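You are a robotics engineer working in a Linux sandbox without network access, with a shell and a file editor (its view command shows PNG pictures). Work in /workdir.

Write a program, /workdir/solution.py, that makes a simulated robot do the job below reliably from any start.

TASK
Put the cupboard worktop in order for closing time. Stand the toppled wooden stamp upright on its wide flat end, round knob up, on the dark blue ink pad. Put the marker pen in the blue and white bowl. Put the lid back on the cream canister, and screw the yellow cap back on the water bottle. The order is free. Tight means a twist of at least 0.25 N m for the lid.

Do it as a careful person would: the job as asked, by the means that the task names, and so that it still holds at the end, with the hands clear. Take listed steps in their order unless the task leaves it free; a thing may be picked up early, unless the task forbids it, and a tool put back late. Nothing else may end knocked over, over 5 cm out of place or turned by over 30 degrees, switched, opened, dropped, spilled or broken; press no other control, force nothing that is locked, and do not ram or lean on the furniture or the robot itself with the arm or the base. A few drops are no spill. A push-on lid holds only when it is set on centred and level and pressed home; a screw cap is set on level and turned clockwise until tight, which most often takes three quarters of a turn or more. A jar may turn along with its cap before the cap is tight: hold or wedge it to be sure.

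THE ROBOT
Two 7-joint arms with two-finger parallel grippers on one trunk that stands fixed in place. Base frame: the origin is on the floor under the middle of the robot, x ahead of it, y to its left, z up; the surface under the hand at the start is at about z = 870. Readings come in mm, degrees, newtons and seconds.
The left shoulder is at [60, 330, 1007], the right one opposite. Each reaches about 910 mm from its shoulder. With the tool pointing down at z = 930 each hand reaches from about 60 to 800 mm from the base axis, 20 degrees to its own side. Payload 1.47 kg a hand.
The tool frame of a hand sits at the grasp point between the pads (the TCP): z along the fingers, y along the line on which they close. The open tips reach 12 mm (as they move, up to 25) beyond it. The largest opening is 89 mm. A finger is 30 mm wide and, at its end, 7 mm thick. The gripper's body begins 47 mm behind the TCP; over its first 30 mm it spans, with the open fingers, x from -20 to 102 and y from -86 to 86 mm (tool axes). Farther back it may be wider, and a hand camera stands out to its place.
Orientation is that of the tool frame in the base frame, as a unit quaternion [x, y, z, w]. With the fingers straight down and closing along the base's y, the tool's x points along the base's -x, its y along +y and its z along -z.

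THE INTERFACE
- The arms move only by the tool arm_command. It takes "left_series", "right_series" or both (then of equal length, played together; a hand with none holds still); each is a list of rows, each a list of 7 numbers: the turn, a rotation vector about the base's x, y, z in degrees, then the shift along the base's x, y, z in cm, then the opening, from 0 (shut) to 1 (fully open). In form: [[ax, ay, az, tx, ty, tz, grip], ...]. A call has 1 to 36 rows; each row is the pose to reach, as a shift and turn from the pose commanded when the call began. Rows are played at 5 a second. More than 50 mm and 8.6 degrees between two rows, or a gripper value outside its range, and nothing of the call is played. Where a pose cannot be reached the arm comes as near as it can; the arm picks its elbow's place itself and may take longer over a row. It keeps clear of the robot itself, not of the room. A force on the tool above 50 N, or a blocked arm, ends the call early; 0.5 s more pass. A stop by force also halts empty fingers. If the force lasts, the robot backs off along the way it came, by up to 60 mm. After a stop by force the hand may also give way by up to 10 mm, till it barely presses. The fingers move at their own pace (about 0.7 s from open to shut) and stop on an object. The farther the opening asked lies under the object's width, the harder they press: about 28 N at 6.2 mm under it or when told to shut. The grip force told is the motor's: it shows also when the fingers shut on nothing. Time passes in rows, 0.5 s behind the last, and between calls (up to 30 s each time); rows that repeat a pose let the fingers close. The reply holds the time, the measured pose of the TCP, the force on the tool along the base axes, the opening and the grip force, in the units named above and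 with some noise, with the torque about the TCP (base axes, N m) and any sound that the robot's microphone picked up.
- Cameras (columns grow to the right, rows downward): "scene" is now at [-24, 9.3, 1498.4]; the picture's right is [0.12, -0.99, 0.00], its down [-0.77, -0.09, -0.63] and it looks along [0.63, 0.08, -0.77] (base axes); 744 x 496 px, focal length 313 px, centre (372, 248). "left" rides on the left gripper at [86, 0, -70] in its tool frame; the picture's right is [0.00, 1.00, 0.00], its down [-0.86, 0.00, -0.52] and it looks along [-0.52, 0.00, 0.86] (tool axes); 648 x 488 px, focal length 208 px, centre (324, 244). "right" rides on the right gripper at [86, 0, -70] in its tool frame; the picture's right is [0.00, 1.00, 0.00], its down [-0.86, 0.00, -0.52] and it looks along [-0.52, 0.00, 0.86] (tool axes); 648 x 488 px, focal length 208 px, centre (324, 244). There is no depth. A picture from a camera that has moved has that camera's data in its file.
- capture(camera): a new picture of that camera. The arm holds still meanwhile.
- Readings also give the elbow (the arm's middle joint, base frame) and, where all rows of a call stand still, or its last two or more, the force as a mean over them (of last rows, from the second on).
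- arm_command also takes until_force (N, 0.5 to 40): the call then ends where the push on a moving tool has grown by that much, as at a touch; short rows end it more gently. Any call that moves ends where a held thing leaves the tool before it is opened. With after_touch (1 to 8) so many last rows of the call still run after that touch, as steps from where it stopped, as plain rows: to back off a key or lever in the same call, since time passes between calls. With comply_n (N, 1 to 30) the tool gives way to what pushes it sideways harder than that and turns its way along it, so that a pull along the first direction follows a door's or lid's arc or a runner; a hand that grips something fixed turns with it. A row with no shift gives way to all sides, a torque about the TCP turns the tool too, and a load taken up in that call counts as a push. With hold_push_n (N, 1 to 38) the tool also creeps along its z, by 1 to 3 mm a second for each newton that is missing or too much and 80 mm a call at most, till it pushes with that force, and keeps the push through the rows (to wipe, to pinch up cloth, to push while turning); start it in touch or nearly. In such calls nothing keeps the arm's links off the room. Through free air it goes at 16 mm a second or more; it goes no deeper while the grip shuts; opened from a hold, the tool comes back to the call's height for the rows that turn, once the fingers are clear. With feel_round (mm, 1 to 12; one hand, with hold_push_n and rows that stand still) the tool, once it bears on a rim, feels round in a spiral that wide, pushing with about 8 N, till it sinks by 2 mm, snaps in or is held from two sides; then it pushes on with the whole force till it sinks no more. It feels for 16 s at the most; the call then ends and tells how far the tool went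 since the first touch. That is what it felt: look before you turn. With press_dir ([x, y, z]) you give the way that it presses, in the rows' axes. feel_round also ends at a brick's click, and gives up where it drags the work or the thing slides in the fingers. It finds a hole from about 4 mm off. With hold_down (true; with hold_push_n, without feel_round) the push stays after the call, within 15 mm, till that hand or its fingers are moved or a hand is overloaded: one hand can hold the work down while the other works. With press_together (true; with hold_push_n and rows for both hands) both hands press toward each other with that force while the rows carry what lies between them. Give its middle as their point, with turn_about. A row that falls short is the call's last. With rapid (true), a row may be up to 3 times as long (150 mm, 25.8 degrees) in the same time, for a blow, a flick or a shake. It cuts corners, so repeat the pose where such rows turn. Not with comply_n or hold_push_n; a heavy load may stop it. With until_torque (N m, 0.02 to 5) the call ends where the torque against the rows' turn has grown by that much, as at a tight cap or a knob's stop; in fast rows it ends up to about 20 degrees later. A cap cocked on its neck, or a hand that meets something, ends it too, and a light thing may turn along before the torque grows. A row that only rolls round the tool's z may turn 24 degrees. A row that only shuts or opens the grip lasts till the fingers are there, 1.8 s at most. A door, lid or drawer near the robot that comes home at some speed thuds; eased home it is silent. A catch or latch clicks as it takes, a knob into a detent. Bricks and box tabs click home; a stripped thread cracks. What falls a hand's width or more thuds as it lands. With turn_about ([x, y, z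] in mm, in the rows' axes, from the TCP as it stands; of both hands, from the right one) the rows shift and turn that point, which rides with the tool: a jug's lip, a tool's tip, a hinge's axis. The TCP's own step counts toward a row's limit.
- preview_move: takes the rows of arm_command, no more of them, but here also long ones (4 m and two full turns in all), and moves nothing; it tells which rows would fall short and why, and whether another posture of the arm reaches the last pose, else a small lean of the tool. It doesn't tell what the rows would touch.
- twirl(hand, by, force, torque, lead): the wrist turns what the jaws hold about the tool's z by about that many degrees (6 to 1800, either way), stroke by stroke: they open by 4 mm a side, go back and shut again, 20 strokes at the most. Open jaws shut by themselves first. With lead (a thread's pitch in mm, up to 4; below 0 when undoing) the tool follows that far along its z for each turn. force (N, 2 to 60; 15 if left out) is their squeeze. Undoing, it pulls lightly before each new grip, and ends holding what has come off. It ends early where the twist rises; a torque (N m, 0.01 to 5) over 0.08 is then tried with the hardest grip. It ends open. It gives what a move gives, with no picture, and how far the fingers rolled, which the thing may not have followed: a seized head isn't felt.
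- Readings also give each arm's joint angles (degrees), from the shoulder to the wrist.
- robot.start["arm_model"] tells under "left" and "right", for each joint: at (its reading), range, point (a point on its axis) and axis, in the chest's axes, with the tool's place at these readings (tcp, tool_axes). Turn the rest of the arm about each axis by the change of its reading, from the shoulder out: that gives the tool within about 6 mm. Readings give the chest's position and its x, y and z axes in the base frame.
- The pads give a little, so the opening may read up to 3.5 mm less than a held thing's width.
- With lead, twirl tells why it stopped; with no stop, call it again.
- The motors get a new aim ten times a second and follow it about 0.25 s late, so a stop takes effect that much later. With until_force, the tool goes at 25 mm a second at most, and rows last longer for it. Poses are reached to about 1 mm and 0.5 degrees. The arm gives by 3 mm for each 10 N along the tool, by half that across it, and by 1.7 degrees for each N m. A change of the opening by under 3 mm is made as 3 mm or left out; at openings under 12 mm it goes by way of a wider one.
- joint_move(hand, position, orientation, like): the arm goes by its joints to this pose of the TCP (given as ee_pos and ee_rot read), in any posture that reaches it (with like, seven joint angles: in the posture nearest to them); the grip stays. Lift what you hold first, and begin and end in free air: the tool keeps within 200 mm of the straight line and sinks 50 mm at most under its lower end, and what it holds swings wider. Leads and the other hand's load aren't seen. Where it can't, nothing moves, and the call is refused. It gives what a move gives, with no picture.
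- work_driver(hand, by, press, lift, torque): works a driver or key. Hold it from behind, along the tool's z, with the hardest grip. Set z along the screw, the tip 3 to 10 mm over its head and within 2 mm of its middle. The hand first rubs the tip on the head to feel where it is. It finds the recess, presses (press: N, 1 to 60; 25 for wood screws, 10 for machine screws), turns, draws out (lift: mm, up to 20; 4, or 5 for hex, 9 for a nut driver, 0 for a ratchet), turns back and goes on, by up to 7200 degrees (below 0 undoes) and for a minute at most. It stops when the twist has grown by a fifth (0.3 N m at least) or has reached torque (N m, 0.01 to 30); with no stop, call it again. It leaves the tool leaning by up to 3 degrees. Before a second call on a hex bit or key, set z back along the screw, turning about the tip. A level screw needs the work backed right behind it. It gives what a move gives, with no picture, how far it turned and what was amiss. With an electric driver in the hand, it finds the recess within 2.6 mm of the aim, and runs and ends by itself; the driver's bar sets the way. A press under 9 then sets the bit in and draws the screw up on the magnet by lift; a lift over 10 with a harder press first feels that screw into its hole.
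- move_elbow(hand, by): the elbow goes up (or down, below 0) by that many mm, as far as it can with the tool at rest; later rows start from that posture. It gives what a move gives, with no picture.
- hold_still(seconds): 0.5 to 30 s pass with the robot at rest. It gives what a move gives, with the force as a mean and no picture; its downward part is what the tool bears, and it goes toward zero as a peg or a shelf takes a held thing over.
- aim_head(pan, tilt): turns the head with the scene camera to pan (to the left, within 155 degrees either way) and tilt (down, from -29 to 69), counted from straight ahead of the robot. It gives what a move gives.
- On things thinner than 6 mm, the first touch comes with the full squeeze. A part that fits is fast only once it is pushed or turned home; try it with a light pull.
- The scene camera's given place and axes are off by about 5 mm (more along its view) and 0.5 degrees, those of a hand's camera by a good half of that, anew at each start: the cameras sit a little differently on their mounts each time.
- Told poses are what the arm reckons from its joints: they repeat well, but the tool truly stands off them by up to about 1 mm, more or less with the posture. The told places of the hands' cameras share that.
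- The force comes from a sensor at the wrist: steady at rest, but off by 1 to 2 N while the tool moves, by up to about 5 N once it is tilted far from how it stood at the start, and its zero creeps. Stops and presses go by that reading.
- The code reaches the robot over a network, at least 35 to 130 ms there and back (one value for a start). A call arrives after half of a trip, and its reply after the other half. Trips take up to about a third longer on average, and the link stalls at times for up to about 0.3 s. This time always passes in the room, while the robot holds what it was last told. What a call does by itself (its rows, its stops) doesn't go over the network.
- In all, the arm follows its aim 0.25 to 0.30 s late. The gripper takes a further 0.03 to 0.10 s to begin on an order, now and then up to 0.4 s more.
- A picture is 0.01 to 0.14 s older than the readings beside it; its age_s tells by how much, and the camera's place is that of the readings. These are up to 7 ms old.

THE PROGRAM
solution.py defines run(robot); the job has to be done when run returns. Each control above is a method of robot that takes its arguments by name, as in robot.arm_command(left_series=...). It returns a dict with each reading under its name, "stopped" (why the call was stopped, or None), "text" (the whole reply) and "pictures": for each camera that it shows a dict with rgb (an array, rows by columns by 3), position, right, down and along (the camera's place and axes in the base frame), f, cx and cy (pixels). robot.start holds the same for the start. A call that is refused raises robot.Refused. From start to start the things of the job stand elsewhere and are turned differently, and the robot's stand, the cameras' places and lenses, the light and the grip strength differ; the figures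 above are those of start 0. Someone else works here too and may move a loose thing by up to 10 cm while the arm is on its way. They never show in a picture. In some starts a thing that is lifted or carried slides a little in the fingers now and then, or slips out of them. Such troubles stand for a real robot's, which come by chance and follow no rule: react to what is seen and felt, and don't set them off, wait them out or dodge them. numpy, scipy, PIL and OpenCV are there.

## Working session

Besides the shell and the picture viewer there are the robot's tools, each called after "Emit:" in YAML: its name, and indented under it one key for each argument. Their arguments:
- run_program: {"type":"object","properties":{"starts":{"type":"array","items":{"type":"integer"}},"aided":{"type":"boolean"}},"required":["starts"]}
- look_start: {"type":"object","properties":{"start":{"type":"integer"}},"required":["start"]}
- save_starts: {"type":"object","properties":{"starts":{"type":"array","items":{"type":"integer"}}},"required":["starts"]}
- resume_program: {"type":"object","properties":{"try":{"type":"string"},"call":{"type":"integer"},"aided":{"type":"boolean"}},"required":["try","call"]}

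Start 0 reads:
time: 0.0
left_ee_pos: [378.6, 99.0, 1194.0]
left_ee_rot: [0.0, 1.0, 0.0, 0.0]
left_force: [0.0, 0.0, 0.0]
left_wrist_torque: [0.0, 0.0, 0.0]
left_opening: 88.7
left_finger_force: 0.1
left_joint angles: [38.0, -11.3, -1.7, 91.2, -0.3, 100.0, -143.8]
left_elbow: [56.0, 335.1, 1305.0]
right_ee_pos: [319.0, -227.4, 1233.6]
right_ee_rot: [0.0, 1.0, 0.0, 0.0]
right_force: [0.0, 0.0, 0.0]
right_wrist_torque: [0.0, 0.0, 0.0]
right_opening: 88.7
right_finger_force: 0.0
right_joint angles: [69.1, -33.9, -25.1, 97.5, -14.9, 113.2, -138.1]
right_elbow: [37.0, -454.0, 1277.0]
chest position: [-0.1, 0.0, 1007.1]
chest axes: [[1.0, 0.0004, 0.0], [-0.0004, 1.0, 0.0], [0.0, 0.0, 1.0]]
head pan, tilt: [6.8, 50.7]
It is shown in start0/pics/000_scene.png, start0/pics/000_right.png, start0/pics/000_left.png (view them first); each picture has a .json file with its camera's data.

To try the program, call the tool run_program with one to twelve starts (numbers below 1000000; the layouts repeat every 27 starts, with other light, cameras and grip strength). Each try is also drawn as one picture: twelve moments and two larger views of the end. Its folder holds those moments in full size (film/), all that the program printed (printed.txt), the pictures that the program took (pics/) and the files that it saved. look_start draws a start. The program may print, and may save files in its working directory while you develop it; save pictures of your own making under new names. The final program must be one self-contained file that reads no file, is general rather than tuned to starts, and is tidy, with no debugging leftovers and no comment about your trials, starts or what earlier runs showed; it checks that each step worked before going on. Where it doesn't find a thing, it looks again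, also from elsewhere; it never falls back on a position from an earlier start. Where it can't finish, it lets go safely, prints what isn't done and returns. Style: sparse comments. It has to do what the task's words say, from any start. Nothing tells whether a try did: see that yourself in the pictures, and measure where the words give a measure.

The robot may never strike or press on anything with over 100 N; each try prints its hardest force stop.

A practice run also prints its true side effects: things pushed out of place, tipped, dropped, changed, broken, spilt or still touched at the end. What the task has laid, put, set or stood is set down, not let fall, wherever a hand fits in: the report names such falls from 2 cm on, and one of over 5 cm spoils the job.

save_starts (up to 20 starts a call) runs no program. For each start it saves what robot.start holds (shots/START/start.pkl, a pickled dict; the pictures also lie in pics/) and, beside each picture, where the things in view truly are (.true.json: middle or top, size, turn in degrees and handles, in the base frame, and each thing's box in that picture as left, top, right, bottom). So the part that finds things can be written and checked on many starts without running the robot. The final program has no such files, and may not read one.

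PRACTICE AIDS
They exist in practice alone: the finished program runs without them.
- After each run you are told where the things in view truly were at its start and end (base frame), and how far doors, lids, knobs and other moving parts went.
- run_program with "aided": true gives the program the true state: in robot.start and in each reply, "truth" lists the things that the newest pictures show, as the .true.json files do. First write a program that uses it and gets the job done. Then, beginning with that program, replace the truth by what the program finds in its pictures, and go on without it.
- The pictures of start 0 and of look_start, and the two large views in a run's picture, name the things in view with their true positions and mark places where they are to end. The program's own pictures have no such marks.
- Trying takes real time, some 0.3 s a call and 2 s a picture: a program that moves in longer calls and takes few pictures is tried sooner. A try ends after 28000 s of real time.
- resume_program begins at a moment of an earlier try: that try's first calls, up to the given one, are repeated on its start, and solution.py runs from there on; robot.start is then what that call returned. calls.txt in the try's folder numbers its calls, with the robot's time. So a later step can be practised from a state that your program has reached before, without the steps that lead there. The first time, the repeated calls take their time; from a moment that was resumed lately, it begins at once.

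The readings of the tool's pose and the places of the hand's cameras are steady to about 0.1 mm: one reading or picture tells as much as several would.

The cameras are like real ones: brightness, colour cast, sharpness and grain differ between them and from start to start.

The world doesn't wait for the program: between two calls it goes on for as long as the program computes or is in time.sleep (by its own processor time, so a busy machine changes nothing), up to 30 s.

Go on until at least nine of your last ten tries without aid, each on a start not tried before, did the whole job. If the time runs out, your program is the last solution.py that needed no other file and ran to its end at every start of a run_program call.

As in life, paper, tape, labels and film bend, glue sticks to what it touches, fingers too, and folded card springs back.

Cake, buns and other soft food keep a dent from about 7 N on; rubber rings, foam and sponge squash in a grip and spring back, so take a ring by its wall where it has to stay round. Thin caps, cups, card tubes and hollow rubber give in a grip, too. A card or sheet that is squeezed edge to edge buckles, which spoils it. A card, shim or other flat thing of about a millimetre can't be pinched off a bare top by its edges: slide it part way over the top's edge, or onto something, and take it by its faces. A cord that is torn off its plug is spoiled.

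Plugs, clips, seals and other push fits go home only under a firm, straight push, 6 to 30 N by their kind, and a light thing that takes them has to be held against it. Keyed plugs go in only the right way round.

```bash
cd /workdir; ls -laR . | head -50; cat start0/pics/*.json; nproc; free -g; python3 -c "import sys, numpy, scipy, cv2, PIL; print(sys.version, numpy.__version__, scipy.__version__, cv2.__version__, PIL.__version__)"; pip list 2>/dev/null
```

```text
.:
total 16
drwxr-xr-x  4 agent agent 4096 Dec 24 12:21 .
drwxr-xr-x 22 root  root  4096 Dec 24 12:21 ..
drwxr-xr-x  2 agent agent 4096 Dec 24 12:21 pics
drwxr-xr-x  3 agent agent 4096 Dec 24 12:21 start0

./pics:
total 8
drwxr-xr-x 2 agent agent 4096 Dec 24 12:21 .
drwxr-xr-x 4 agent agent 4096 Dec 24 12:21 ..

./start0:
total 12
drwxr-xr-x 3 agent agent 4096 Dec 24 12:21 .
drwxr-xr-x 4 agent agent 4096 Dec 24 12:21 ..
drwxr-xr-x 2 agent agent 4096 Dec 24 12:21 pics

./start0/pics:
total 1328
drwxr-xr-x 2 agent agent   4096 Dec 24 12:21 .
drwxr-xr-x 3 agent agent   4096 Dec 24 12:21 ..
-rw-r--r-- 1 agent agent    192 Jan  1  1970 000_left.json
-rw-r--r-- 1 agent agent 457819 Jan  1  1970 000_left.png
-rw-r--r-- 1 agent agent    194 Jan  1  1970 000_right.json
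-rw-r--r-- 1 agent agent 431196 Jan  1  1970 000_right.png
-rw-r--r-- 1 agent agent    191 Jan  1  1970 000_scene.json
-rw-r--r-- 1 agent agent 443913 Jan  1  1970 000_scene.png
{"position": [293.0, 98.0, 1263.7], "right": [0.0011, 1.0, -0.0001], "down": [0.8559, -0.0008, 0.517], "along": [0.517, -0.0006, -0.8559], "f": 207.7, "cx": 324.0, "cy": 244.0, "age_s": 0.131}{"position": [232.8, -228.0, 1303.5], "right": [0.0005, 1.0, 0.0008], "down": [0.8562, -0.0008, 0.5167], "along": [0.5167, 0.0003, -0.8562], "f": 207.7, "cx": 324.0, "cy": 244.0, "age_s": 0.123}{"position": [-24.0, 9.3, 1498.4], "right": [0.119, -0.9929, 0.0], "down": [-0.7683, -0.092, -0.6335], "along": [0.629, 0.0754, -0.7738], "f": 313.4, "cx": 372.0, "cy": 248.0, "age_s": 0.124}2
               total        used        free      shared  buff/cache   available
Mem:               3           0           3           0           0           3
Swap:              0           0           0
3.13.15 (main, Aug  5 2026, 12:25:43) [GCC 15.3.0] 2.3.5 1.16.1 4.12.0 12.3.0
```

View /workdir/start0/pics/000_scene.png

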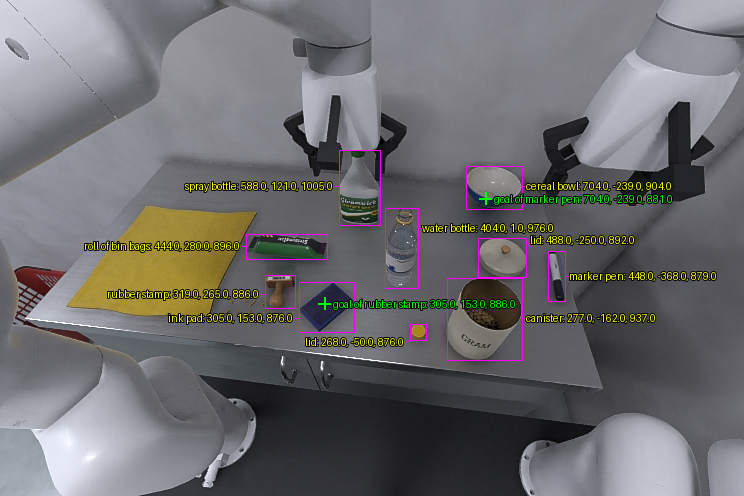

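View /workdir/start0/pics/000_right.png

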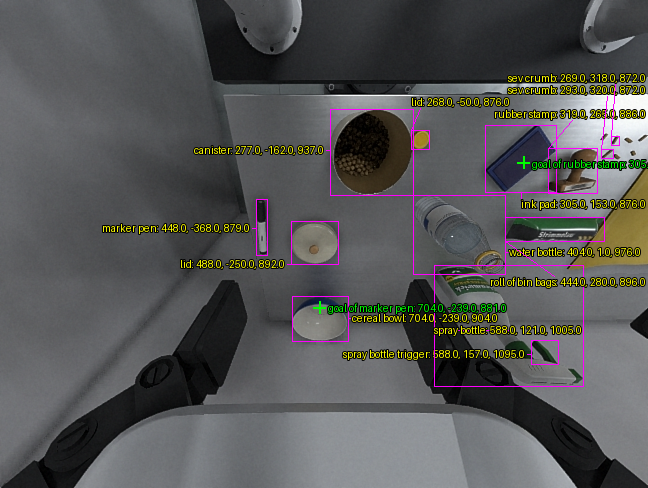

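View /workdir/start0/pics/000_left.png

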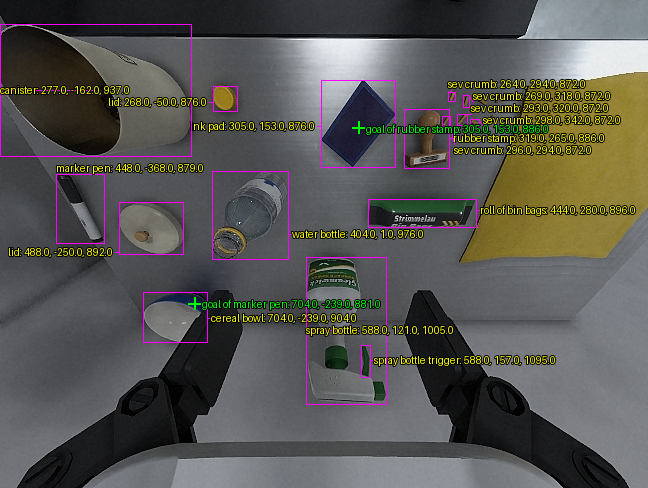

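Emit:
save_starts:
  starts: [0,1,2,3,4,5,6,7,8,9,10,11,12,13,14,15,16,17,18,19]

```text
shots/0: start.pkl, pics/000_scene.true.json, pics/000_right.true.json, pics/000_left.true.json
shots/1: start.pkl, pics/000_scene.true.json, pics/000_right.true.json, pics/000_left.true.json
shots/2: start.pkl, pics/000_scene.true.json, pics/000_right.true.json, pics/000_left.true.json
shots/3: start.pkl, pics/000_scene.true.json, pics/000_right.true.json, pics/000_left.true.json
shots/4: start.pkl, pics/000_scene.true.json, pics/000_right.true.json, pics/000_left.true.json
shots/5: start.pkl, pics/000_scene.true.json, pics/000_right.true.json, pics/000_left.true.json
shots/6: start.pkl, pics/000_scene.true.json, pics/000_right.true.json, pics/000_left.true.json
shots/7: start.pkl, pics/000_scene.true.json, pics/000_right.true.json, pics/000_left.true.json
shots/8: start.pkl, pics/000_scene.true.json, pics/000_right.true.json, pics/000_left.true.json
shots/9: start.pkl, pics/000_scene.true.json, pics/000_right.true.json, pics/000_left.true.json
shots/10: start.pkl, pics/000_scene.true.json, pics/000_right.true.json, pics/000_left.true.json
shots/11: start.pkl, pics/000_scene.true.json, pics/000_right.true.json, pics/000_left.true.json
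shots/12: start.pkl, pics/000_scene.true.json, pics/000_right.true.json, pics/000_left.true.json
shots/13: start.pkl, pics/000_scene.true.json, pics/000_right.true.json, pics/000_left.true.json
shots/14: start.pkl, pics/000_scene.true.json, pics/000_right.true.json, pics/000_left.true.json
shots/15: start.pkl, pics/000_scene.true.json, pics/000_right.true.json, pics/000_left.true.json
shots/16: start.pkl, pics/000_scene.true.json, pics/000_right.true.json, pics/000_left.true.json
shots/17: start.pkl, pics/000_scene.true.json, pics/000_right.true.json, pics/000_left.true.json
shots/18: start.pkl, pics/000_scene.true.json, pics/000_right.true.json, pics/000_left.true.json
shots/19: start.pkl, pics/000_scene.true.json, pics/000_right.true.json, pics/000_left.true.json
```

```bash
cd /workdir; ls -R shots/0; cat shots/0/pics/000_scene.true.json; echo; python3 -c "
import pickle
s=pickle.load(open('shots/0/start.pkl','rb'))
for k,v in s.items():
    if k=='pictures':
        for c,p in v.items(): print(c,{a:(b if a!='rgb' else b.shape) for a,b in p.items()})
    else: print(k,repr(v))
"
```

```text
shots/0:
pics
start.pkl

shots/0/pics:
000_left.json
000_left.png
000_left.true.json
000_right.json
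000_right.png
000_right.true.json
000_scene.json
000_scene.png
000_scene.true.json
{"time_s": 0.0, "things": [{"name": "rubber stamp", "centre": [319.0, 265.0, 886.0], "size": [62.0, 32.0, 78.0], "yaw": 100.0, "tilt": 89, "foot_top_z": [869.0, 902.0], "handles": [[298.0, 261.0, 886.0]], "box": [265, 275, 295, 308]}, {"name": "ink pad", "centre": [305.0, 153.0, 876.0], "size": [100.0, 70.0, 13.0], "yaw": -38.0, "tilt": 0, "foot_top_z": [870.0, 883.0], "box": [299, 282, 354, 332]}, {"name": "water bottle", "centre": [404.0, 1.0, 976.0], "size": [64.0, 64.0, 213.0], "yaw": 59.0, "tilt": 0, "foot_top_z": [870.0, 1083.0], "box": [385, 208, 418, 288]}, {"name": "canister", "centre": [277.0, -162.0, 937.0], "size": [106.0, 106.0, 135.0], "yaw": -107.0, "tilt": 0, "foot_top_z": [870.0, 1005.0], "box": [447, 278, 522, 360]}, {"name": "marker pen", "centre": [448.0, -368.0, 879.0], "size": [135.0, 20.0, 18.0], "yaw": 174.0, "tilt": 0, "foot_top_z": [870.0, 888.0], "box": [548, 251, 565, 301]}, {"name": "cereal bowl", "centre": [704.0, -239.0, 904.0], "size": [150.0, 148.0, 68.0], "yaw": -23.0, "tilt": 0, "foot_top_z": [870.0, 938.0], "box": [466, 166, 522, 209]}, {"name": "spray bottle trigger", "centre": [588.0, 157.0, 1095.0], "handles": [[588.0, 164.0, 1090.0]], "moves": "turns", "axis": [-1.0, 0.0, 0.0], "pivot": [588.0, 153.0, 1118.0], "now": -0.0, "shut_open": [0.0, 20.0]}, {"name": "spray bottle", "centre": [588.0, 121.0, 1005.0], "size": [111.0, 58.0, 270.0], "yaw": -90.0, "tilt": 0, "foot_top_z": [870.0, 1140.0], "box": [339, 150, 380, 225]}, {"name": "roll of bin bags", "centre": [444.0, 280.0, 896.0], "size": [190.0, 50.0, 53.0], "yaw": 90.0, "tilt": 2, "foot_top_z": [869.0, 924.0], "box": [246, 234, 327, 259]}, {"name": "lid", "centre": [268.0, -50.0, 876.0], "size": [32.0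, 32.0, 13.0], "yaw": 90.0, "tilt": 0, "foot_top_z": [870.0, 883.0], "box": [410, 324, 426, 340]}, {"name": "lid", "centre": [488.0, -250.0, 892.0], "size": [112.0, 112.0, 44.0], "yaw": 90.0, "tilt": 0, "foot_top_z": [870.0, 914.0], "handles": [[488.0, -250.0, 909.0]], "box": [478, 238, 526, 277]}, {"name": "sev crumb", "centre": [296.0, 294.0, 872.0], "size": [14.0, 4.0, 4.0], "yaw": 157.0, "tilt": 0, "foot_top_z": [870.0, 874.0]}, {"name": "sev crumb", "centre": [264.0, 294.0, 872.0], "size": [11.0, 4.0, 4.0], "yaw": 168.0, "tilt": 0, "foot_top_z": [870.0, 874.0]}, {"name": "sev crumb", "centre": [293.0, 320.0, 872.0], "size": [17.0, 4.0, 4.0], "yaw": 149.0, "tilt": 0, "foot_top_z": [870.0, 874.0]}, {"name": "sev crumb", "centre": [269.0, 318.0, 872.0], "size": [15.0, 4.0, 4.0], "yaw": 180.0, "tilt": 0, "foot_top_z": [870.0, 874.0]}, {"name": "sev crumb", "centre": [298.0, 342.0, 872.0], "size": [15.0, 4.0, 4.0], "yaw": -117.0, "tilt": 0, "foot_top_z": [870.0, 874.0]}]}
stopped None
text 'time: 0.0\nleft_ee_pos: [378.6, 99.0, 1194.0]\nleft_ee_rot: [0.0, 1.0, 0.0, 0.0]\nleft_force: [0.0, 0.0, 0.0]\nleft_wrist_torque: [0.0, 0.0, 0.0]\nleft_opening: 88.7\nleft_finger_force: 0.1\nleft_joint angles: [38.0, -11.3, -1.7, 91.2, -0.3, 100.0, -143.8]\nleft_elbow: [56.0, 335.1, 1305.0]\nright_ee_pos: [319.0, -227.4, 1233.6]\nright_ee_rot: [0.0, 1.0, 0.0, 0.0]\nright_force: [0.0, 0.0, 0.0]\nright_wrist_torque: [0.0, 0.0, 0.0]\nright_opening: 88.7\nright_finger_force: 0.0\nright_joint angles: [69.1, -33.9, -25.1, 97.5, -14.9, 113.2, -138.1]\nright_elbow: [37.0, -454.0, 1277.0]\nchest position: [-0.1, 0.0, 1007.1]\nchest axes: [[1.0, 0.0004, 0.0], [-0.0004, 1.0, 0.0], [0.0, 0.0, 1.0]]\nhead pan, tilt: [6.8, 50.7]'
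time 0.0
left_ee_pos [378.6, 99.0, 1194.0]
left_ee_rot [0.0, 1.0, 0.0, 0.0]
left_force [0.0, 0.0, 0.0]
left_wrist_torque [0.0, 0.0, 0.0]
left_opening 88.7
left_finger_force 0.1
left_joint angles [38.0, -11.3, -1.7, 91.2, -0.3, 100.0, -143.8]
left_elbow [56.0, 335.1, 1305.0]
right_ee_pos [319.0, -227.4, 1233.6]
right_ee_rot [0.0, 1.0, 0.0, 0.0]
right_force [0.0, 0.0, 0.0]
right_wrist_torque [0.0, 0.0, 0.0]
right_opening 88.7
right_finger_force 0.0
right_joint angles [69.1, -33.9, -25.1, 97.5, -14.9, 113.2, -138.1]
right_elbow [37.0, -454.0, 1277.0]
chest position [-0.1, 0.0, 1007.1]
chest axes [[1.0, 0.0004, 0.0], [-0.0004, 1.0, 0.0], [0.0, 0.0, 1.0]]
head pan, tilt [6.8, 50.7]
scene {'position': array([ -24. ,    9.3, 1498.4]), 'right': array([ 0.119 , -0.9929,  0.    ]), 'down': array([-0.7683, -0.092 , -0.6335]), 'along': array([ 0.629 ,  0.0754, -0.7738]), 'f': 313.4, 'cx': 372.0, 'cy': 248.0, 'age_s': 0.124, 'rgb': (496, 744, 3)}
right {'position': array([ 232.8, -228. , 1303.5]), 'right': array([5.e-04, 1.e+00, 8.e-04]), 'down': array([ 8.562e-01, -8.000e-04,  5.167e-01]), 'along': array([ 5.167e-01,  3.000e-04, -8.562e-01]), 'f': 207.7, 'cx': 324.0, 'cy': 244.0, 'age_s': 0.123, 'rgb': (488, 648, 3)}
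left {'position': array([ 293. ,   98. , 1263.7]), 'right': array([ 1.1e-03,  1.0e+00, -1.0e-04]), 'down': array([ 8.559e-01, -8.000e-04,  5.170e-01]), 'along': array([ 5.170e-01, -6.000e-04, -8.559e-01]), 'f': 207.7, 'cx': 324.0, 'cy': 244.0, 'age_s': 0.131, 'rgb': (488, 648, 3)}
arm_model {'left': {'at': [38.04, -11.32, -1.73, 91.24, -0.34, 100.04, -143.77], 'range': [[-175.0, 175.0], [-116.0, 118.0], [-175.0, 175.0], [-3.0, 181.0], [-175.0, 175.0], [-95.0, 178.0], [-175.0, 175.0]], 'point': [[60.0, 330.0, 0.0], [60.0, 330.0, 0.0], [14.7, 365.4, 287.3], [56.2, 335.0, 297.6], [317.4, 143.8, 433.8], [317.4, 143.8, 433.8], [378.7, 98.8, 336.8]], 'axis': [[0.0, 0.0, -1.0], [0.6162, 0.7876, 0.0], [0.1545, -0.1209, -0.9806], [0.5927, 0.8054, -0.0059], [-0.7937, 0.5827, -0.1748], [0.5918, 0.8061, 0.0], [-0.0004, 0.0003, 1.0]], 'slides': [False, False, False, False, False, False, False], 'tcp': [378.8, 98.7, 187.0], 'tool_axes': [[-1.0, 0.0009, -0.0004], [0.0009, 1.0, -0.0003], [0.0004, -0.0003, -1.0]]}, 'right': {'at': [69.14, -33.95, -25.1, 97.45, -14.92, 113.17, -138.08], 'range': [[-175.0, 175.0], [-116.0, 118.0], [-175.0, 175.0], [-3.0, 181.0], [-175.0, 175.0], [-95.0, 178.0], [-175.0, 175.0]], 'point': [[60.0, -330.0, 0.0], [60.0, -330.0, 0.0], [1.7, -482.9, 243.1], [36.6, -454.0, 269.6], [262.3, -278.2, 473.3], [262.3, -278.2, 473.3], [318.8, -227.4, 376.4]], 'axis': [[0.0, 0.0, 1.0], [-0.9345, 0.3561, 0.0], [-0.1988, -0.5218, 0.8296], [-0.7209, 0.6513, 0.2369], [0.6841, 0.614, 0.3938], [-0.668, 0.7442, 0.0002], [0.0001, 0.0004, -1.0]], 'slides': [False, False, False, False, False, False, False], 'tcp': [318.9, -227.4, 226.6], 'tool_axes': [[-1.0, 0.0002, -0.0001], [0.0002, 1.0, 0.0004], [0.0001, 0.0004, -1.0]]}}
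```

Emit:
save_starts:
  starts: [20,21,22,23,24,25,26,27,28,29,30,31,32,33,34,35,36,37,38,39]

```text
shots/20: start.pkl, pics/000_scene.true.json, pics/000_right.true.json, pics/000_left.true.json
shots/21: start.pkl, pics/000_scene.true.json, pics/000_right.true.json, pics/000_left.true.json
shots/22: start.pkl, pics/000_scene.true.json, pics/000_right.true.json, pics/000_left.true.json
shots/23: start.pkl, pics/000_scene.true.json, pics/000_right.true.json, pics/000_left.true.json
shots/24: start.pkl, pics/000_scene.true.json, pics/000_right.true.json, pics/000_left.true.json
shots/25: start.pkl, pics/000_scene.true.json, pics/000_right.true.json, pics/000_left.true.json
shots/26: start.pkl, pics/000_scene.true.json, pics/000_right.true.json, pics/000_left.true.json
shots/27: start.pkl, pics/000_scene.true.json, pics/000_right.true.json, pics/000_left.true.json
shots/28: start.pkl, pics/000_scene.true.json, pics/000_right.true.json, pics/000_left.true.json
shots/29: start.pkl, pics/000_scene.true.json, pics/000_right.true.json, pics/000_left.true.json
shots/30: start.pkl, pics/000_scene.true.json, pics/000_right.true.json, pics/000_left.true.json
shots/31: start.pkl, pics/000_scene.true.json, pics/000_right.true.json, pics/000_left.true.json
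shots/32: start.pkl, pics/000_scene.true.json, pics/000_right.true.json, pics/000_left.true.json
shots/33: start.pkl, pics/000_scene.true.json, pics/000_right.true.json, pics/000_left.true.json
shots/34: start.pkl, pics/000_scene.true.json, pics/000_right.true.json, pics/000_left.true.json
shots/35: start.pkl, pics/000_scene.true.json, pics/000_right.true.json, pics/000_left.true.json
shots/36: start.pkl, pics/000_scene.true.json, pics/000_right.true.json, pics/000_left.true.json
shots/37: start.pkl, pics/000_scene.true.json, pics/000_right.true.json, pics/000_left.true.json
shots/38: start.pkl, pics/000_scene.true.json, pics/000_right.true.json, pics/000_left.true.json
shots/39: start.pkl, pics/000_scene.true.json, pics/000_right.true.json, pics/000_left.true.json
```

```bash
cd /workdir; mkdir -p dev; cat > dev/summ.py <<'E'
import json,pickle,sys,glob
import numpy as np
def things(s):
    out={}
    for c in ['scene','left','right']:
        for t in json.load(open(f'shots/{s}/pics/000_{c}.true.json'))['things']:
            n=t['name']
            if n=='lid': n='cap' if t['size'][0]<50 else 'lid'
            if n in out and out[n]['centre']!=t['centre']: n=n+str(t['centre'])
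            out.setdefault(n,t)
    return out
if __name__=='__main__':
  key=['rubber stamp','ink pad','water bottle','cap','canister','lid','marker pen','cereal bowl']
  for s in range(28):
    T=things(s)
    st=pickle.load(open(f'shots/{s}/start.pkl','rb'))
    print(s,' '.join(f"{k.split()[-1][:4]}({T[k]['centre'][0]:.0f},{T[k]['centre'][1]:.0f}"+(f",{T[k]['yaw']:.0f}" if k in('rubber stamp','marker pen') else '')+')' if k in T else k+'??' for k in key), 'z',T['canister']['foot_top_z'][0])
  from collections import defaultdict
  S=defaultdict(set)
  for s in range(40):
    for k,t in things(s).items():
        if 'size' in t and 'crumb' not in k: S[k.split('[')[0]].add(tuple(t['size']))
  for k in S: print(k,sorted(S[k]))
E
python3 dev/summ.py
```

```text
0 stam(319,265,100) pad(305,153) bott(404,1) cap(268,-50) cani(277,-162) lid(488,-250) pen(448,-368,174) bowl(704,-239) z 870.0
1 stam(427,271,96) pad(398,192) bott(599,122) cap(466,-50) cani(497,-316) lid?? pen(558,-110,-89) bowl(761,-56) z 870.0
2 stam(321,235,80) pad(282,162) bott(374,-264) cap(267,-100) cani(268,-393) lid(487,-300) pen(321,-43,-92) bowl(690,-212) z 870.0
3 stam(419,215,100) pad(359,12) bott(653,-247) cap(400,-202) cani(418,-375) lid?? pen(610,-132,38) bowl(799,-210) z 870.0
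4 stam(369,265,100) pad(299,173) bott(496,124) cap(392,-50) cani(409,-346) lid(612,-250) pen(403,-97,174) bowl(737,-90) z 870.0
5 stam(369,315,100) pad(359,210) bott(520,66) cap(350,64) cani(427,-253) lid(570,-136) pen(274,-32,-73) bowl(696,52) z 870.0
6 stam(369,265,100) pad(449,82) bott(546,-30) cap(420,-50) cani(302,-160) lid?? pen(366,4,-9) bowl(702,-63) z 870.0
7 stam(369,265,100) pad(425,48) bott(609,110) cap(445,-50) cani(419,-227) lid?? pen(491,-102,2) bowl(698,-49) z 870.0
8 stam(423,263,105) pad(396,200) bott(387,53) cap(354,-50) cani(426,-306) lid(574,-250) pen(447,-113,-90) bowl(644,-27) z 870.0
9 stam(464,308,28) pad(400,198) bott(547,75) cap(400,0) cani(358,-178) lid?? pen(361,-94,-1) bowl(803,-69) z 870.0
10 stam(319,215,100) pad(303,-7) bott(498,7) cap(350,-100) cani(333,-329) lid?? pen(452,-98,34) bowl(672,-125) z 870.0
11 stam(398,257,142) pad(395,185) bott(511,-27) cap(350,-17) cani(477,-393) lid?? pen(350,-159,-65) bowl(735,-190) z 870.0
12 stam(419,315,100) pad(511,150) bott(635,263) cap(400,77) cani(382,-114) lid(620,-123) pen(405,-7,-168) bowl(752,64) z 870.0
13 stam(419,215,100) pad(410,81) bott(578,-11) cap(400,-14) cani(447,-387) lid?? pen(452,-168,93) bowl(726,-62) z 870.0
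14 stam(369,265,100) pad(362,188) bott(443,31) cap(350,43) cani(299,-108) lid?? pen(538,15,-111) bowl(697,17) z 870.0
15 stam(369,315,100) pad(312,-1) bott(422,143) cap(383,0) cani(441,-248) lid?? pen(299,-169,118) bowl(747,-10) z 870.0
16 stam(360,277,102) pad(373,204) bott(368,-99) cap(350,22) cani(330,-330) lid(570,-178) pen(435,40,-94) bowl(661,14) z 870.0
17 stam(369,265,100) pad(550,82) bott(411,49) cap(350,-130) cani(388,-318) lid?? pen(531,-102,5) bowl(732,-134) z 870.0
18 stam(369,265,100) pad(390,148) bott(480,-26) cap(350,0) cani(413,-316) lid?? pen(298,-117,-52) bowl(725,-70) z 870.0
19 stam(319,265,100) pad(560,180) bott(401,120) cap(394,-50) cani(282,-247) lid?? pen(469,-231,-168) bowl(564,-39) z 870.0
20 stam(419,315,100) pad(352,197) bott(461,36) cap(353,0) cani(413,-200) lid(573,-200) pen(323,-192,78) bowl(804,-52) z 870.0
21 stam(369,315,100) pad(286,231) bott(408,165) cap(312,0) cani(320,-251) lid(532,-200) pen(373,-75,-97) bowl(708,-59) z 870.0
22 stam(421,328,81) pad(322,280) bott(495,67) cap(350,-41) cani(435,-260) lid(570,-241) pen(356,-121,-21) bowl(716,-56) z 870.0
23 stam(367,316,96) pad(372,247) bott(555,4) cap(394,0) cani(441,-121) lid?? pen(345,-189,95) bowl(722,-5) z 870.0
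24 stam(419,265,100) pad(408,80) bott(615,44) cap(486,-50) cani(423,-313) lid?? pen(403,-174,-167) bowl(798,-32) z 870.0
25 stam(419,215,100) pad(372,102) bott(591,75) cap(400,-17) cani(455,-398) lid?? pen(406,-95,179) bowl(763,-53) z 870.0
26 stam(420,216,97) pad(413,198) bott(388,33) cap(350,-54) cani(426,-243) lid(570,-254) pen(450,-144,-180) bowl(657,-95) z 870.0
27 stam(319,265,100) pad(305,153) bott(404,1) cap(268,-50) cani(277,-162) lid(488,-250) pen(448,-368,174) bowl(704,-239) z 870.0
rubber stamp [(62.0, 32.0, 78.0)]
ink pad [(100.0, 70.0, 13.0)]
water bottle [(64.0, 64.0, 213.0)]
canister [(106.0, 106.0, 135.0)]
marker pen [(135.0, 20.0, 18.0)]
cereal bowl [(150.0, 148.0, 68.0)]
spray bottle [(111.0, 58.0, 270.0)]
roll of bin bags [(190.0, 50.0, 53.0)]
cap [(32.0, 32.0, 13.0)]
lid [(112.0, 112.0, 44.0)]
```

```bash
cd /workdir; cat > dev/mont.py <<'E'
import pickle,sys,cv2,numpy as np
def mont(ims,cols,out,scale=1.0,labels=None):
    ims=[cv2.resize(i,None,fx=scale,fy=scale,interpolation=cv2.INTER_AREA if scale<1 else cv2.INTER_CUBIC) if scale!=1 else i.copy() for i in ims]
    h=max(i.shape[0] for i in ims);w=max(i.shape[1] for i in ims)
    rows=(len(ims)+cols-1)//cols
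    M=np.zeros((rows*h,cols*w,3),np.uint8)
    for k,i in enumerate(ims):
        i=np.ascontiguousarray(i)
        if labels: cv2.putText(i,str(labels[k]),(4,16),0,0.55,(255,0,0),2)
        M[k//cols*h:k//cols*h+i.shape[0],k%cols*w:k%cols*w+i.shape[1]]=i
    cv2.imwrite(out,M[...,::-1])
if __name__=='__main__':
    cam=sys.argv[1]; ss=[int(a) for a in sys.argv[2:]]
    ims=[pickle.load(open(f'shots/{s}/start.pkl','rb'))['pictures'][cam]['rgb'] for s in ss]
    if cam=='scene': ims=[i[90:400,100:660] for i in ims]
    mont(ims,3,'/tmp/m.png',1 if cam=='scene' else 0.85,ss)
E
python3 dev/mont.py scene 1 2 3 4 5 6 7 8 9 10 11 12; python3 - <<'E'
import sys; sys.path.insert(0,'dev')
from summ import *
for s in range(27):
    T=things(s)
    print(s,[(k,t['centre'],t.get('yaw')) for k,t in T.items() if k.startswith(('spray bottle','roll')) and 'trigger' not in k], {k.split('[')[0] for k in T}-{'rubber stamp','ink pad','water bottle','cap','canister','lid','marker pen','cereal bowl','spray bottle','spray bottle trigger','roll of bin bags','sev crumb'})
E
```

```text
0 [('spray bottle', [588.0, 121.0, 1005.0], -90.0), ('roll of bin bags', [444.0, 280.0, 896.0], 90.0)] set()
1 [] set()
2 [('spray bottle', [587.0, 71.0, 1005.0], -90.0), ('roll of bin bags', [444.0, 230.0, 896.0], 90.0)] set()
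3 [('spray bottle', [720.0, -32.0, 1005.0], -90.0), ('roll of bin bags', [544.0, 230.0, 896.0], 90.0)] set()
4 [('roll of bin bags', [494.0, 280.0, 896.0], 90.0), ('spray bottle', [712.0, 121.0, 1005.0], -90.0)] set()
5 [('roll of bin bags', [494.0, 330.0, 896.0], 90.0), ('spray bottle', [670.0, 235.0, 1005.0], -90.0)] set()
6 [] set()
7 [('roll of bin bags', [494.0, 280.0, 896.0], 90.0)] set()
8 [('spray bottle', [674.0, 121.0, 1005.0], -90.0), ('roll of bin bags', [544.0, 280.0, 896.0], 90.0)] set()
9 [] set()
10 [('roll of bin bags', [444.0, 230.0, 896.0], 90.0), ('spray bottle', [670.0, 71.0, 1005.0], -90.0)] set()
11 [('roll of bin bags', [494.0, 230.0, 896.0], 90.0)] set()
12 [('roll of bin bags', [544.0, 330.0, 896.0], 90.0)] set()
13 [('roll of bin bags', [544.0, 230.0, 896.0], 90.0)] set()
14 [('roll of bin bags', [494.0, 280.0, 896.0], 90.0), ('spray bottle', [670.0, 213.0, 1005.0], -90.0)] set()
15 [] set()
16 [('roll of bin bags', [494.0, 280.0, 896.0], 90.0), ('spray bottle', [670.0, 192.0, 1005.0], -90.0)] set()
17 [('spray bottle', [670.0, 41.0, 1005.0], -90.0), ('roll of bin bags', [494.0, 280.0, 896.0], 90.0)] set()
18 [('roll of bin bags', [494.0, 280.0, 896.0], 90.0), ('spray bottle', [670.0, 171.0, 1005.0], -90.0)] set()
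19 [('roll of bin bags', [444.0, 280.0, 896.0], 90.0)] set()
20 [('spray bottle', [673.0, 171.0, 1005.0], -90.0), ('roll of bin bags', [544.0, 330.0, 896.0], 90.0)] set()
21 [] set()
22 [('spray bottle', [670.0, 130.0, 1005.0], -90.0), ('roll of bin bags', [494.0, 330.0, 896.0], 90.0)] set()
23 [('roll of bin bags', [494.0, 330.0, 896.0], 90.0), ('spray bottle', [714.0, 171.0, 1005.0], -90.0)] set()
24 [] set()
25 [('roll of bin bags', [544.0, 230.0, 896.0], 90.0), ('spray bottle', [720.0, 153.0, 1005.0], -90.0)] set()
26 [('roll of bin bags', [494.0, 230.0, 896.0], 90.0)] set()
```

View /tmp/m.png

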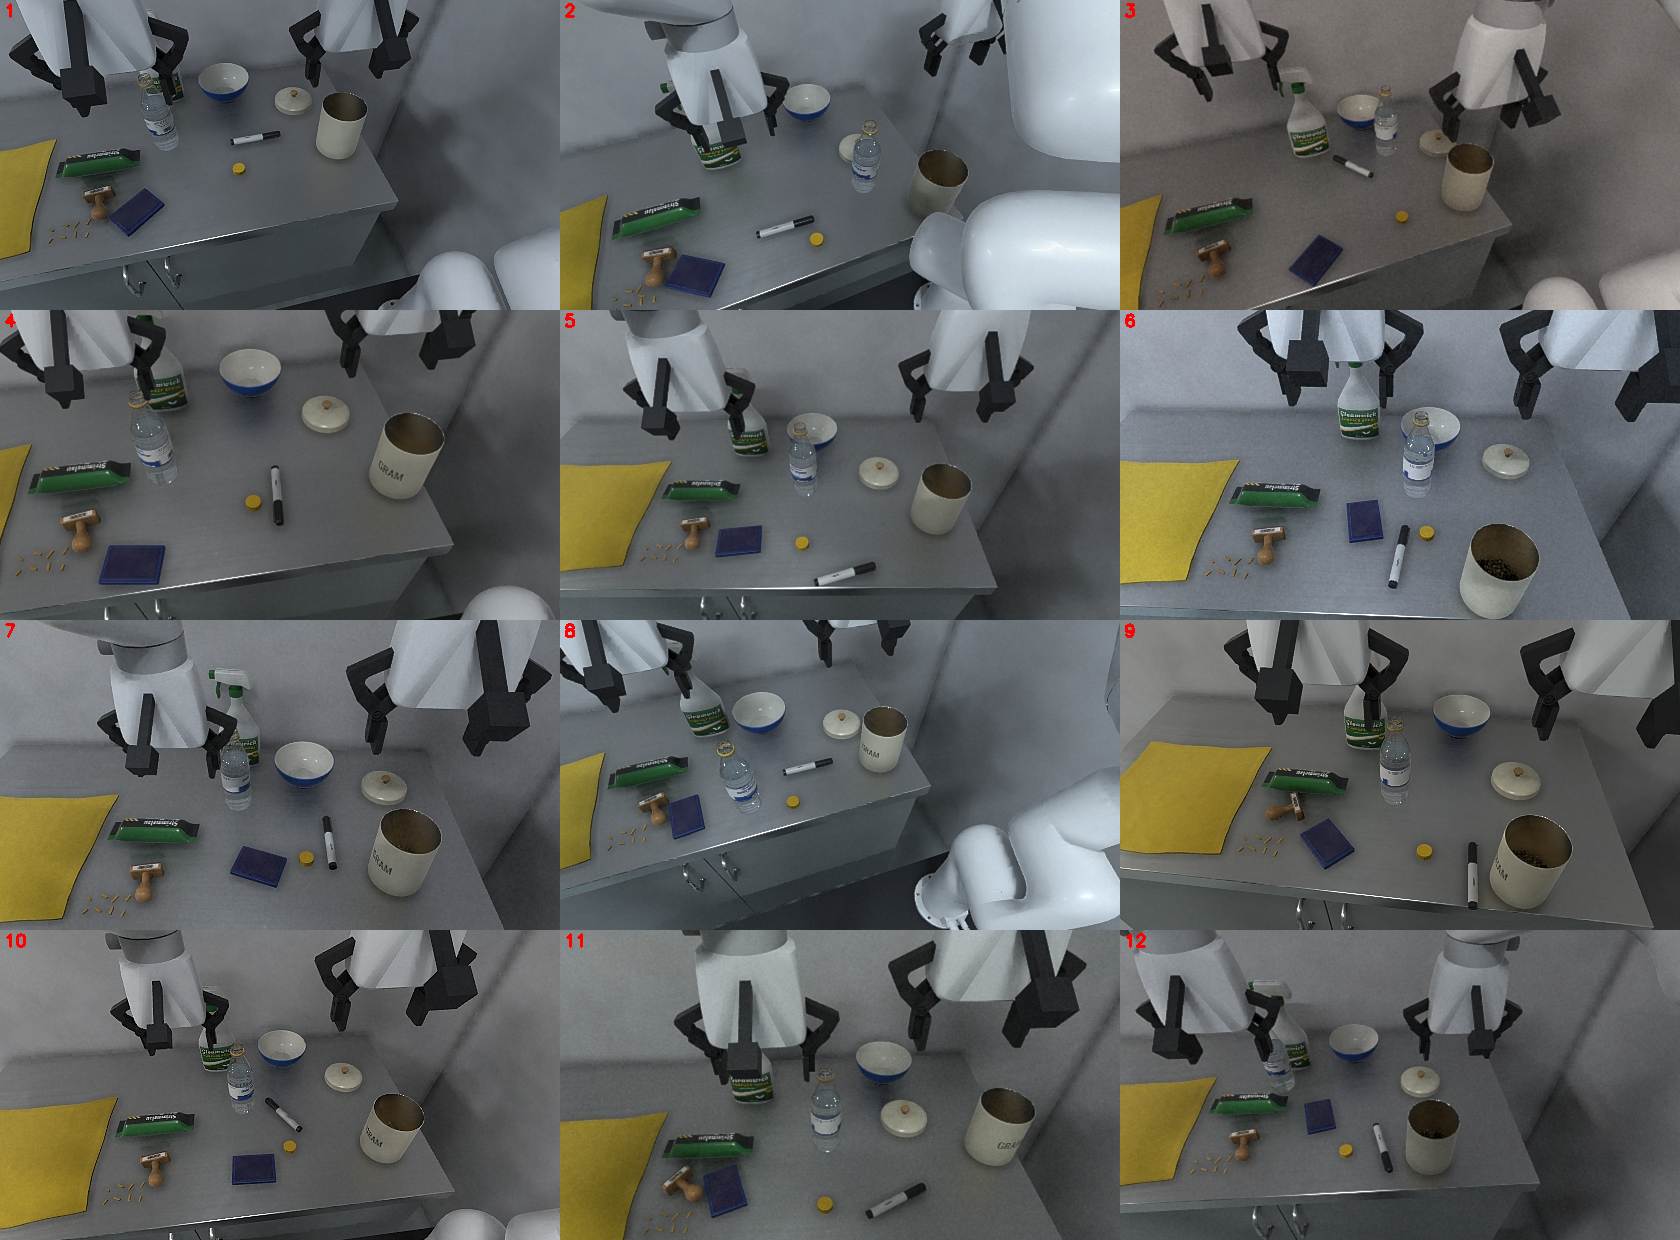

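```bash
cd /workdir; python3 - <<'E'
import json
for s in (1,6):
  for c in ['scene','left','right']:
    print(s,c,[(t['name'],t['centre'],t.get('box')) for t in json.load(open(f'shots/{s}/pics/000_{c}.true.json'))['things'] if 'crumb' not in t['name']])
E
python3 dev/mont.py scene 13 14 15 16 17 18 19 20 21 22 23 24 25 26
```

```text
1 scene [('rubber stamp', [427.0, 271.0, 886.0], [182, 275, 216, 310]), ('ink pad', [398.0, 192.0, 876.0], [208, 278, 265, 327]), ('water bottle', [599.0, 122.0, 976.0], [238, 163, 279, 241]), ('canister', [497.0, -316.0, 937.0], [416, 182, 468, 249]), ('marker pen', [558.0, -110.0, 879.0], [330, 221, 381, 236]), ('cereal bowl', [761.0, -56.0, 904.0], [298, 153, 349, 193]), ('lid', [466.0, -50.0, 876.0], [333, 253, 346, 266])]
1 left [('rubber stamp', [427.0, 271.0, 886.0], [389, 206, 419, 240]), ('ink pad', [398.0, 192.0, 876.0], [344, 182, 398, 231]), ('water bottle', [599.0, 122.0, 976.0], [326, 266, 355, 349]), ('canister', [497.0, -316.0, 937.0], [94, 225, 189, 297]), ('marker pen', [558.0, -110.0, 879.0], [225, 262, 277, 269]), ('cereal bowl', [761.0, -56.0, 904.0], [250, 306, 302, 348]), ('lid', [466.0, -50.0, 876.0], [262, 227, 276, 241])]
1 right [('rubber stamp', [427.0, 271.0, 886.0], [520, 199, 561, 236]), ('ink pad', [398.0, 192.0, 876.0], [481, 174, 542, 227]), ('water bottle', [599.0, 122.0, 976.0], [437, 265, 518, 355]), ('canister', [497.0, -316.0, 937.0], [236, 222, 301, 299]), ('marker pen', [558.0, -110.0, 879.0], [336, 261, 391, 269]), ('cereal bowl', [761.0, -56.0, 904.0], [352, 308, 407, 352]), ('lid', [466.0, -50.0, 876.0], [385, 224, 400, 238])]
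6 scene [('rubber stamp', [369.0, 265.0, 886.0], [231, 306, 266, 345]), ('ink pad', [449.0, 82.0, 876.0], [326, 280, 364, 323]), ('water bottle', [546.0, -30.0, 976.0], [383, 191, 415, 279]), ('canister', [302.0, -160.0, 937.0], [440, 303, 520, 399]), ('marker pen', [366.0, 4.0, 879.0], [368, 305, 390, 369]), ('cereal bowl', [702.0, -63.0, 904.0], [380, 187, 441, 233]), ('lid', [420.0, -50.0, 876.0], [399, 306, 415, 322])]
6 left [('rubber stamp', [369.0, 265.0, 886.0], [391, 175, 421, 211]), ('ink pad', [449.0, 82.0, 876.0], [309, 200, 343, 241]), ('water bottle', [546.0, -30.0, 976.0], [262, 243, 297, 317]), ('canister', [302.0, -160.0, 937.0], [145, 132, 241, 204]), ('marker pen', [366.0, 4.0, 879.0], [287, 158, 300, 217]), ('cereal bowl', [702.0, -63.0, 904.0], [250, 288, 302, 326]), ('lid', [420.0, -50.0, 876.0], [266, 204, 280, 217])]
6 right [('rubber stamp', [369.0, 265.0, 886.0], [480, 186, 514, 220]), ('ink pad', [449.0, 82.0, 876.0], [401, 210, 430, 248]), ('water bottle', [546.0, -30.0, 976.0], [359, 250, 394, 321]), ('canister', [302.0, -160.0, 937.0], [295, 148, 355, 217]), ('marker pen', [366.0, 4.0, 879.0], [380, 171, 405, 226]), ('cereal bowl', [702.0, -63.0, 904.0], [332, 289, 381, 329]), ('lid', [420.0, -50.0, 876.0], [361, 213, 373, 226])]
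```

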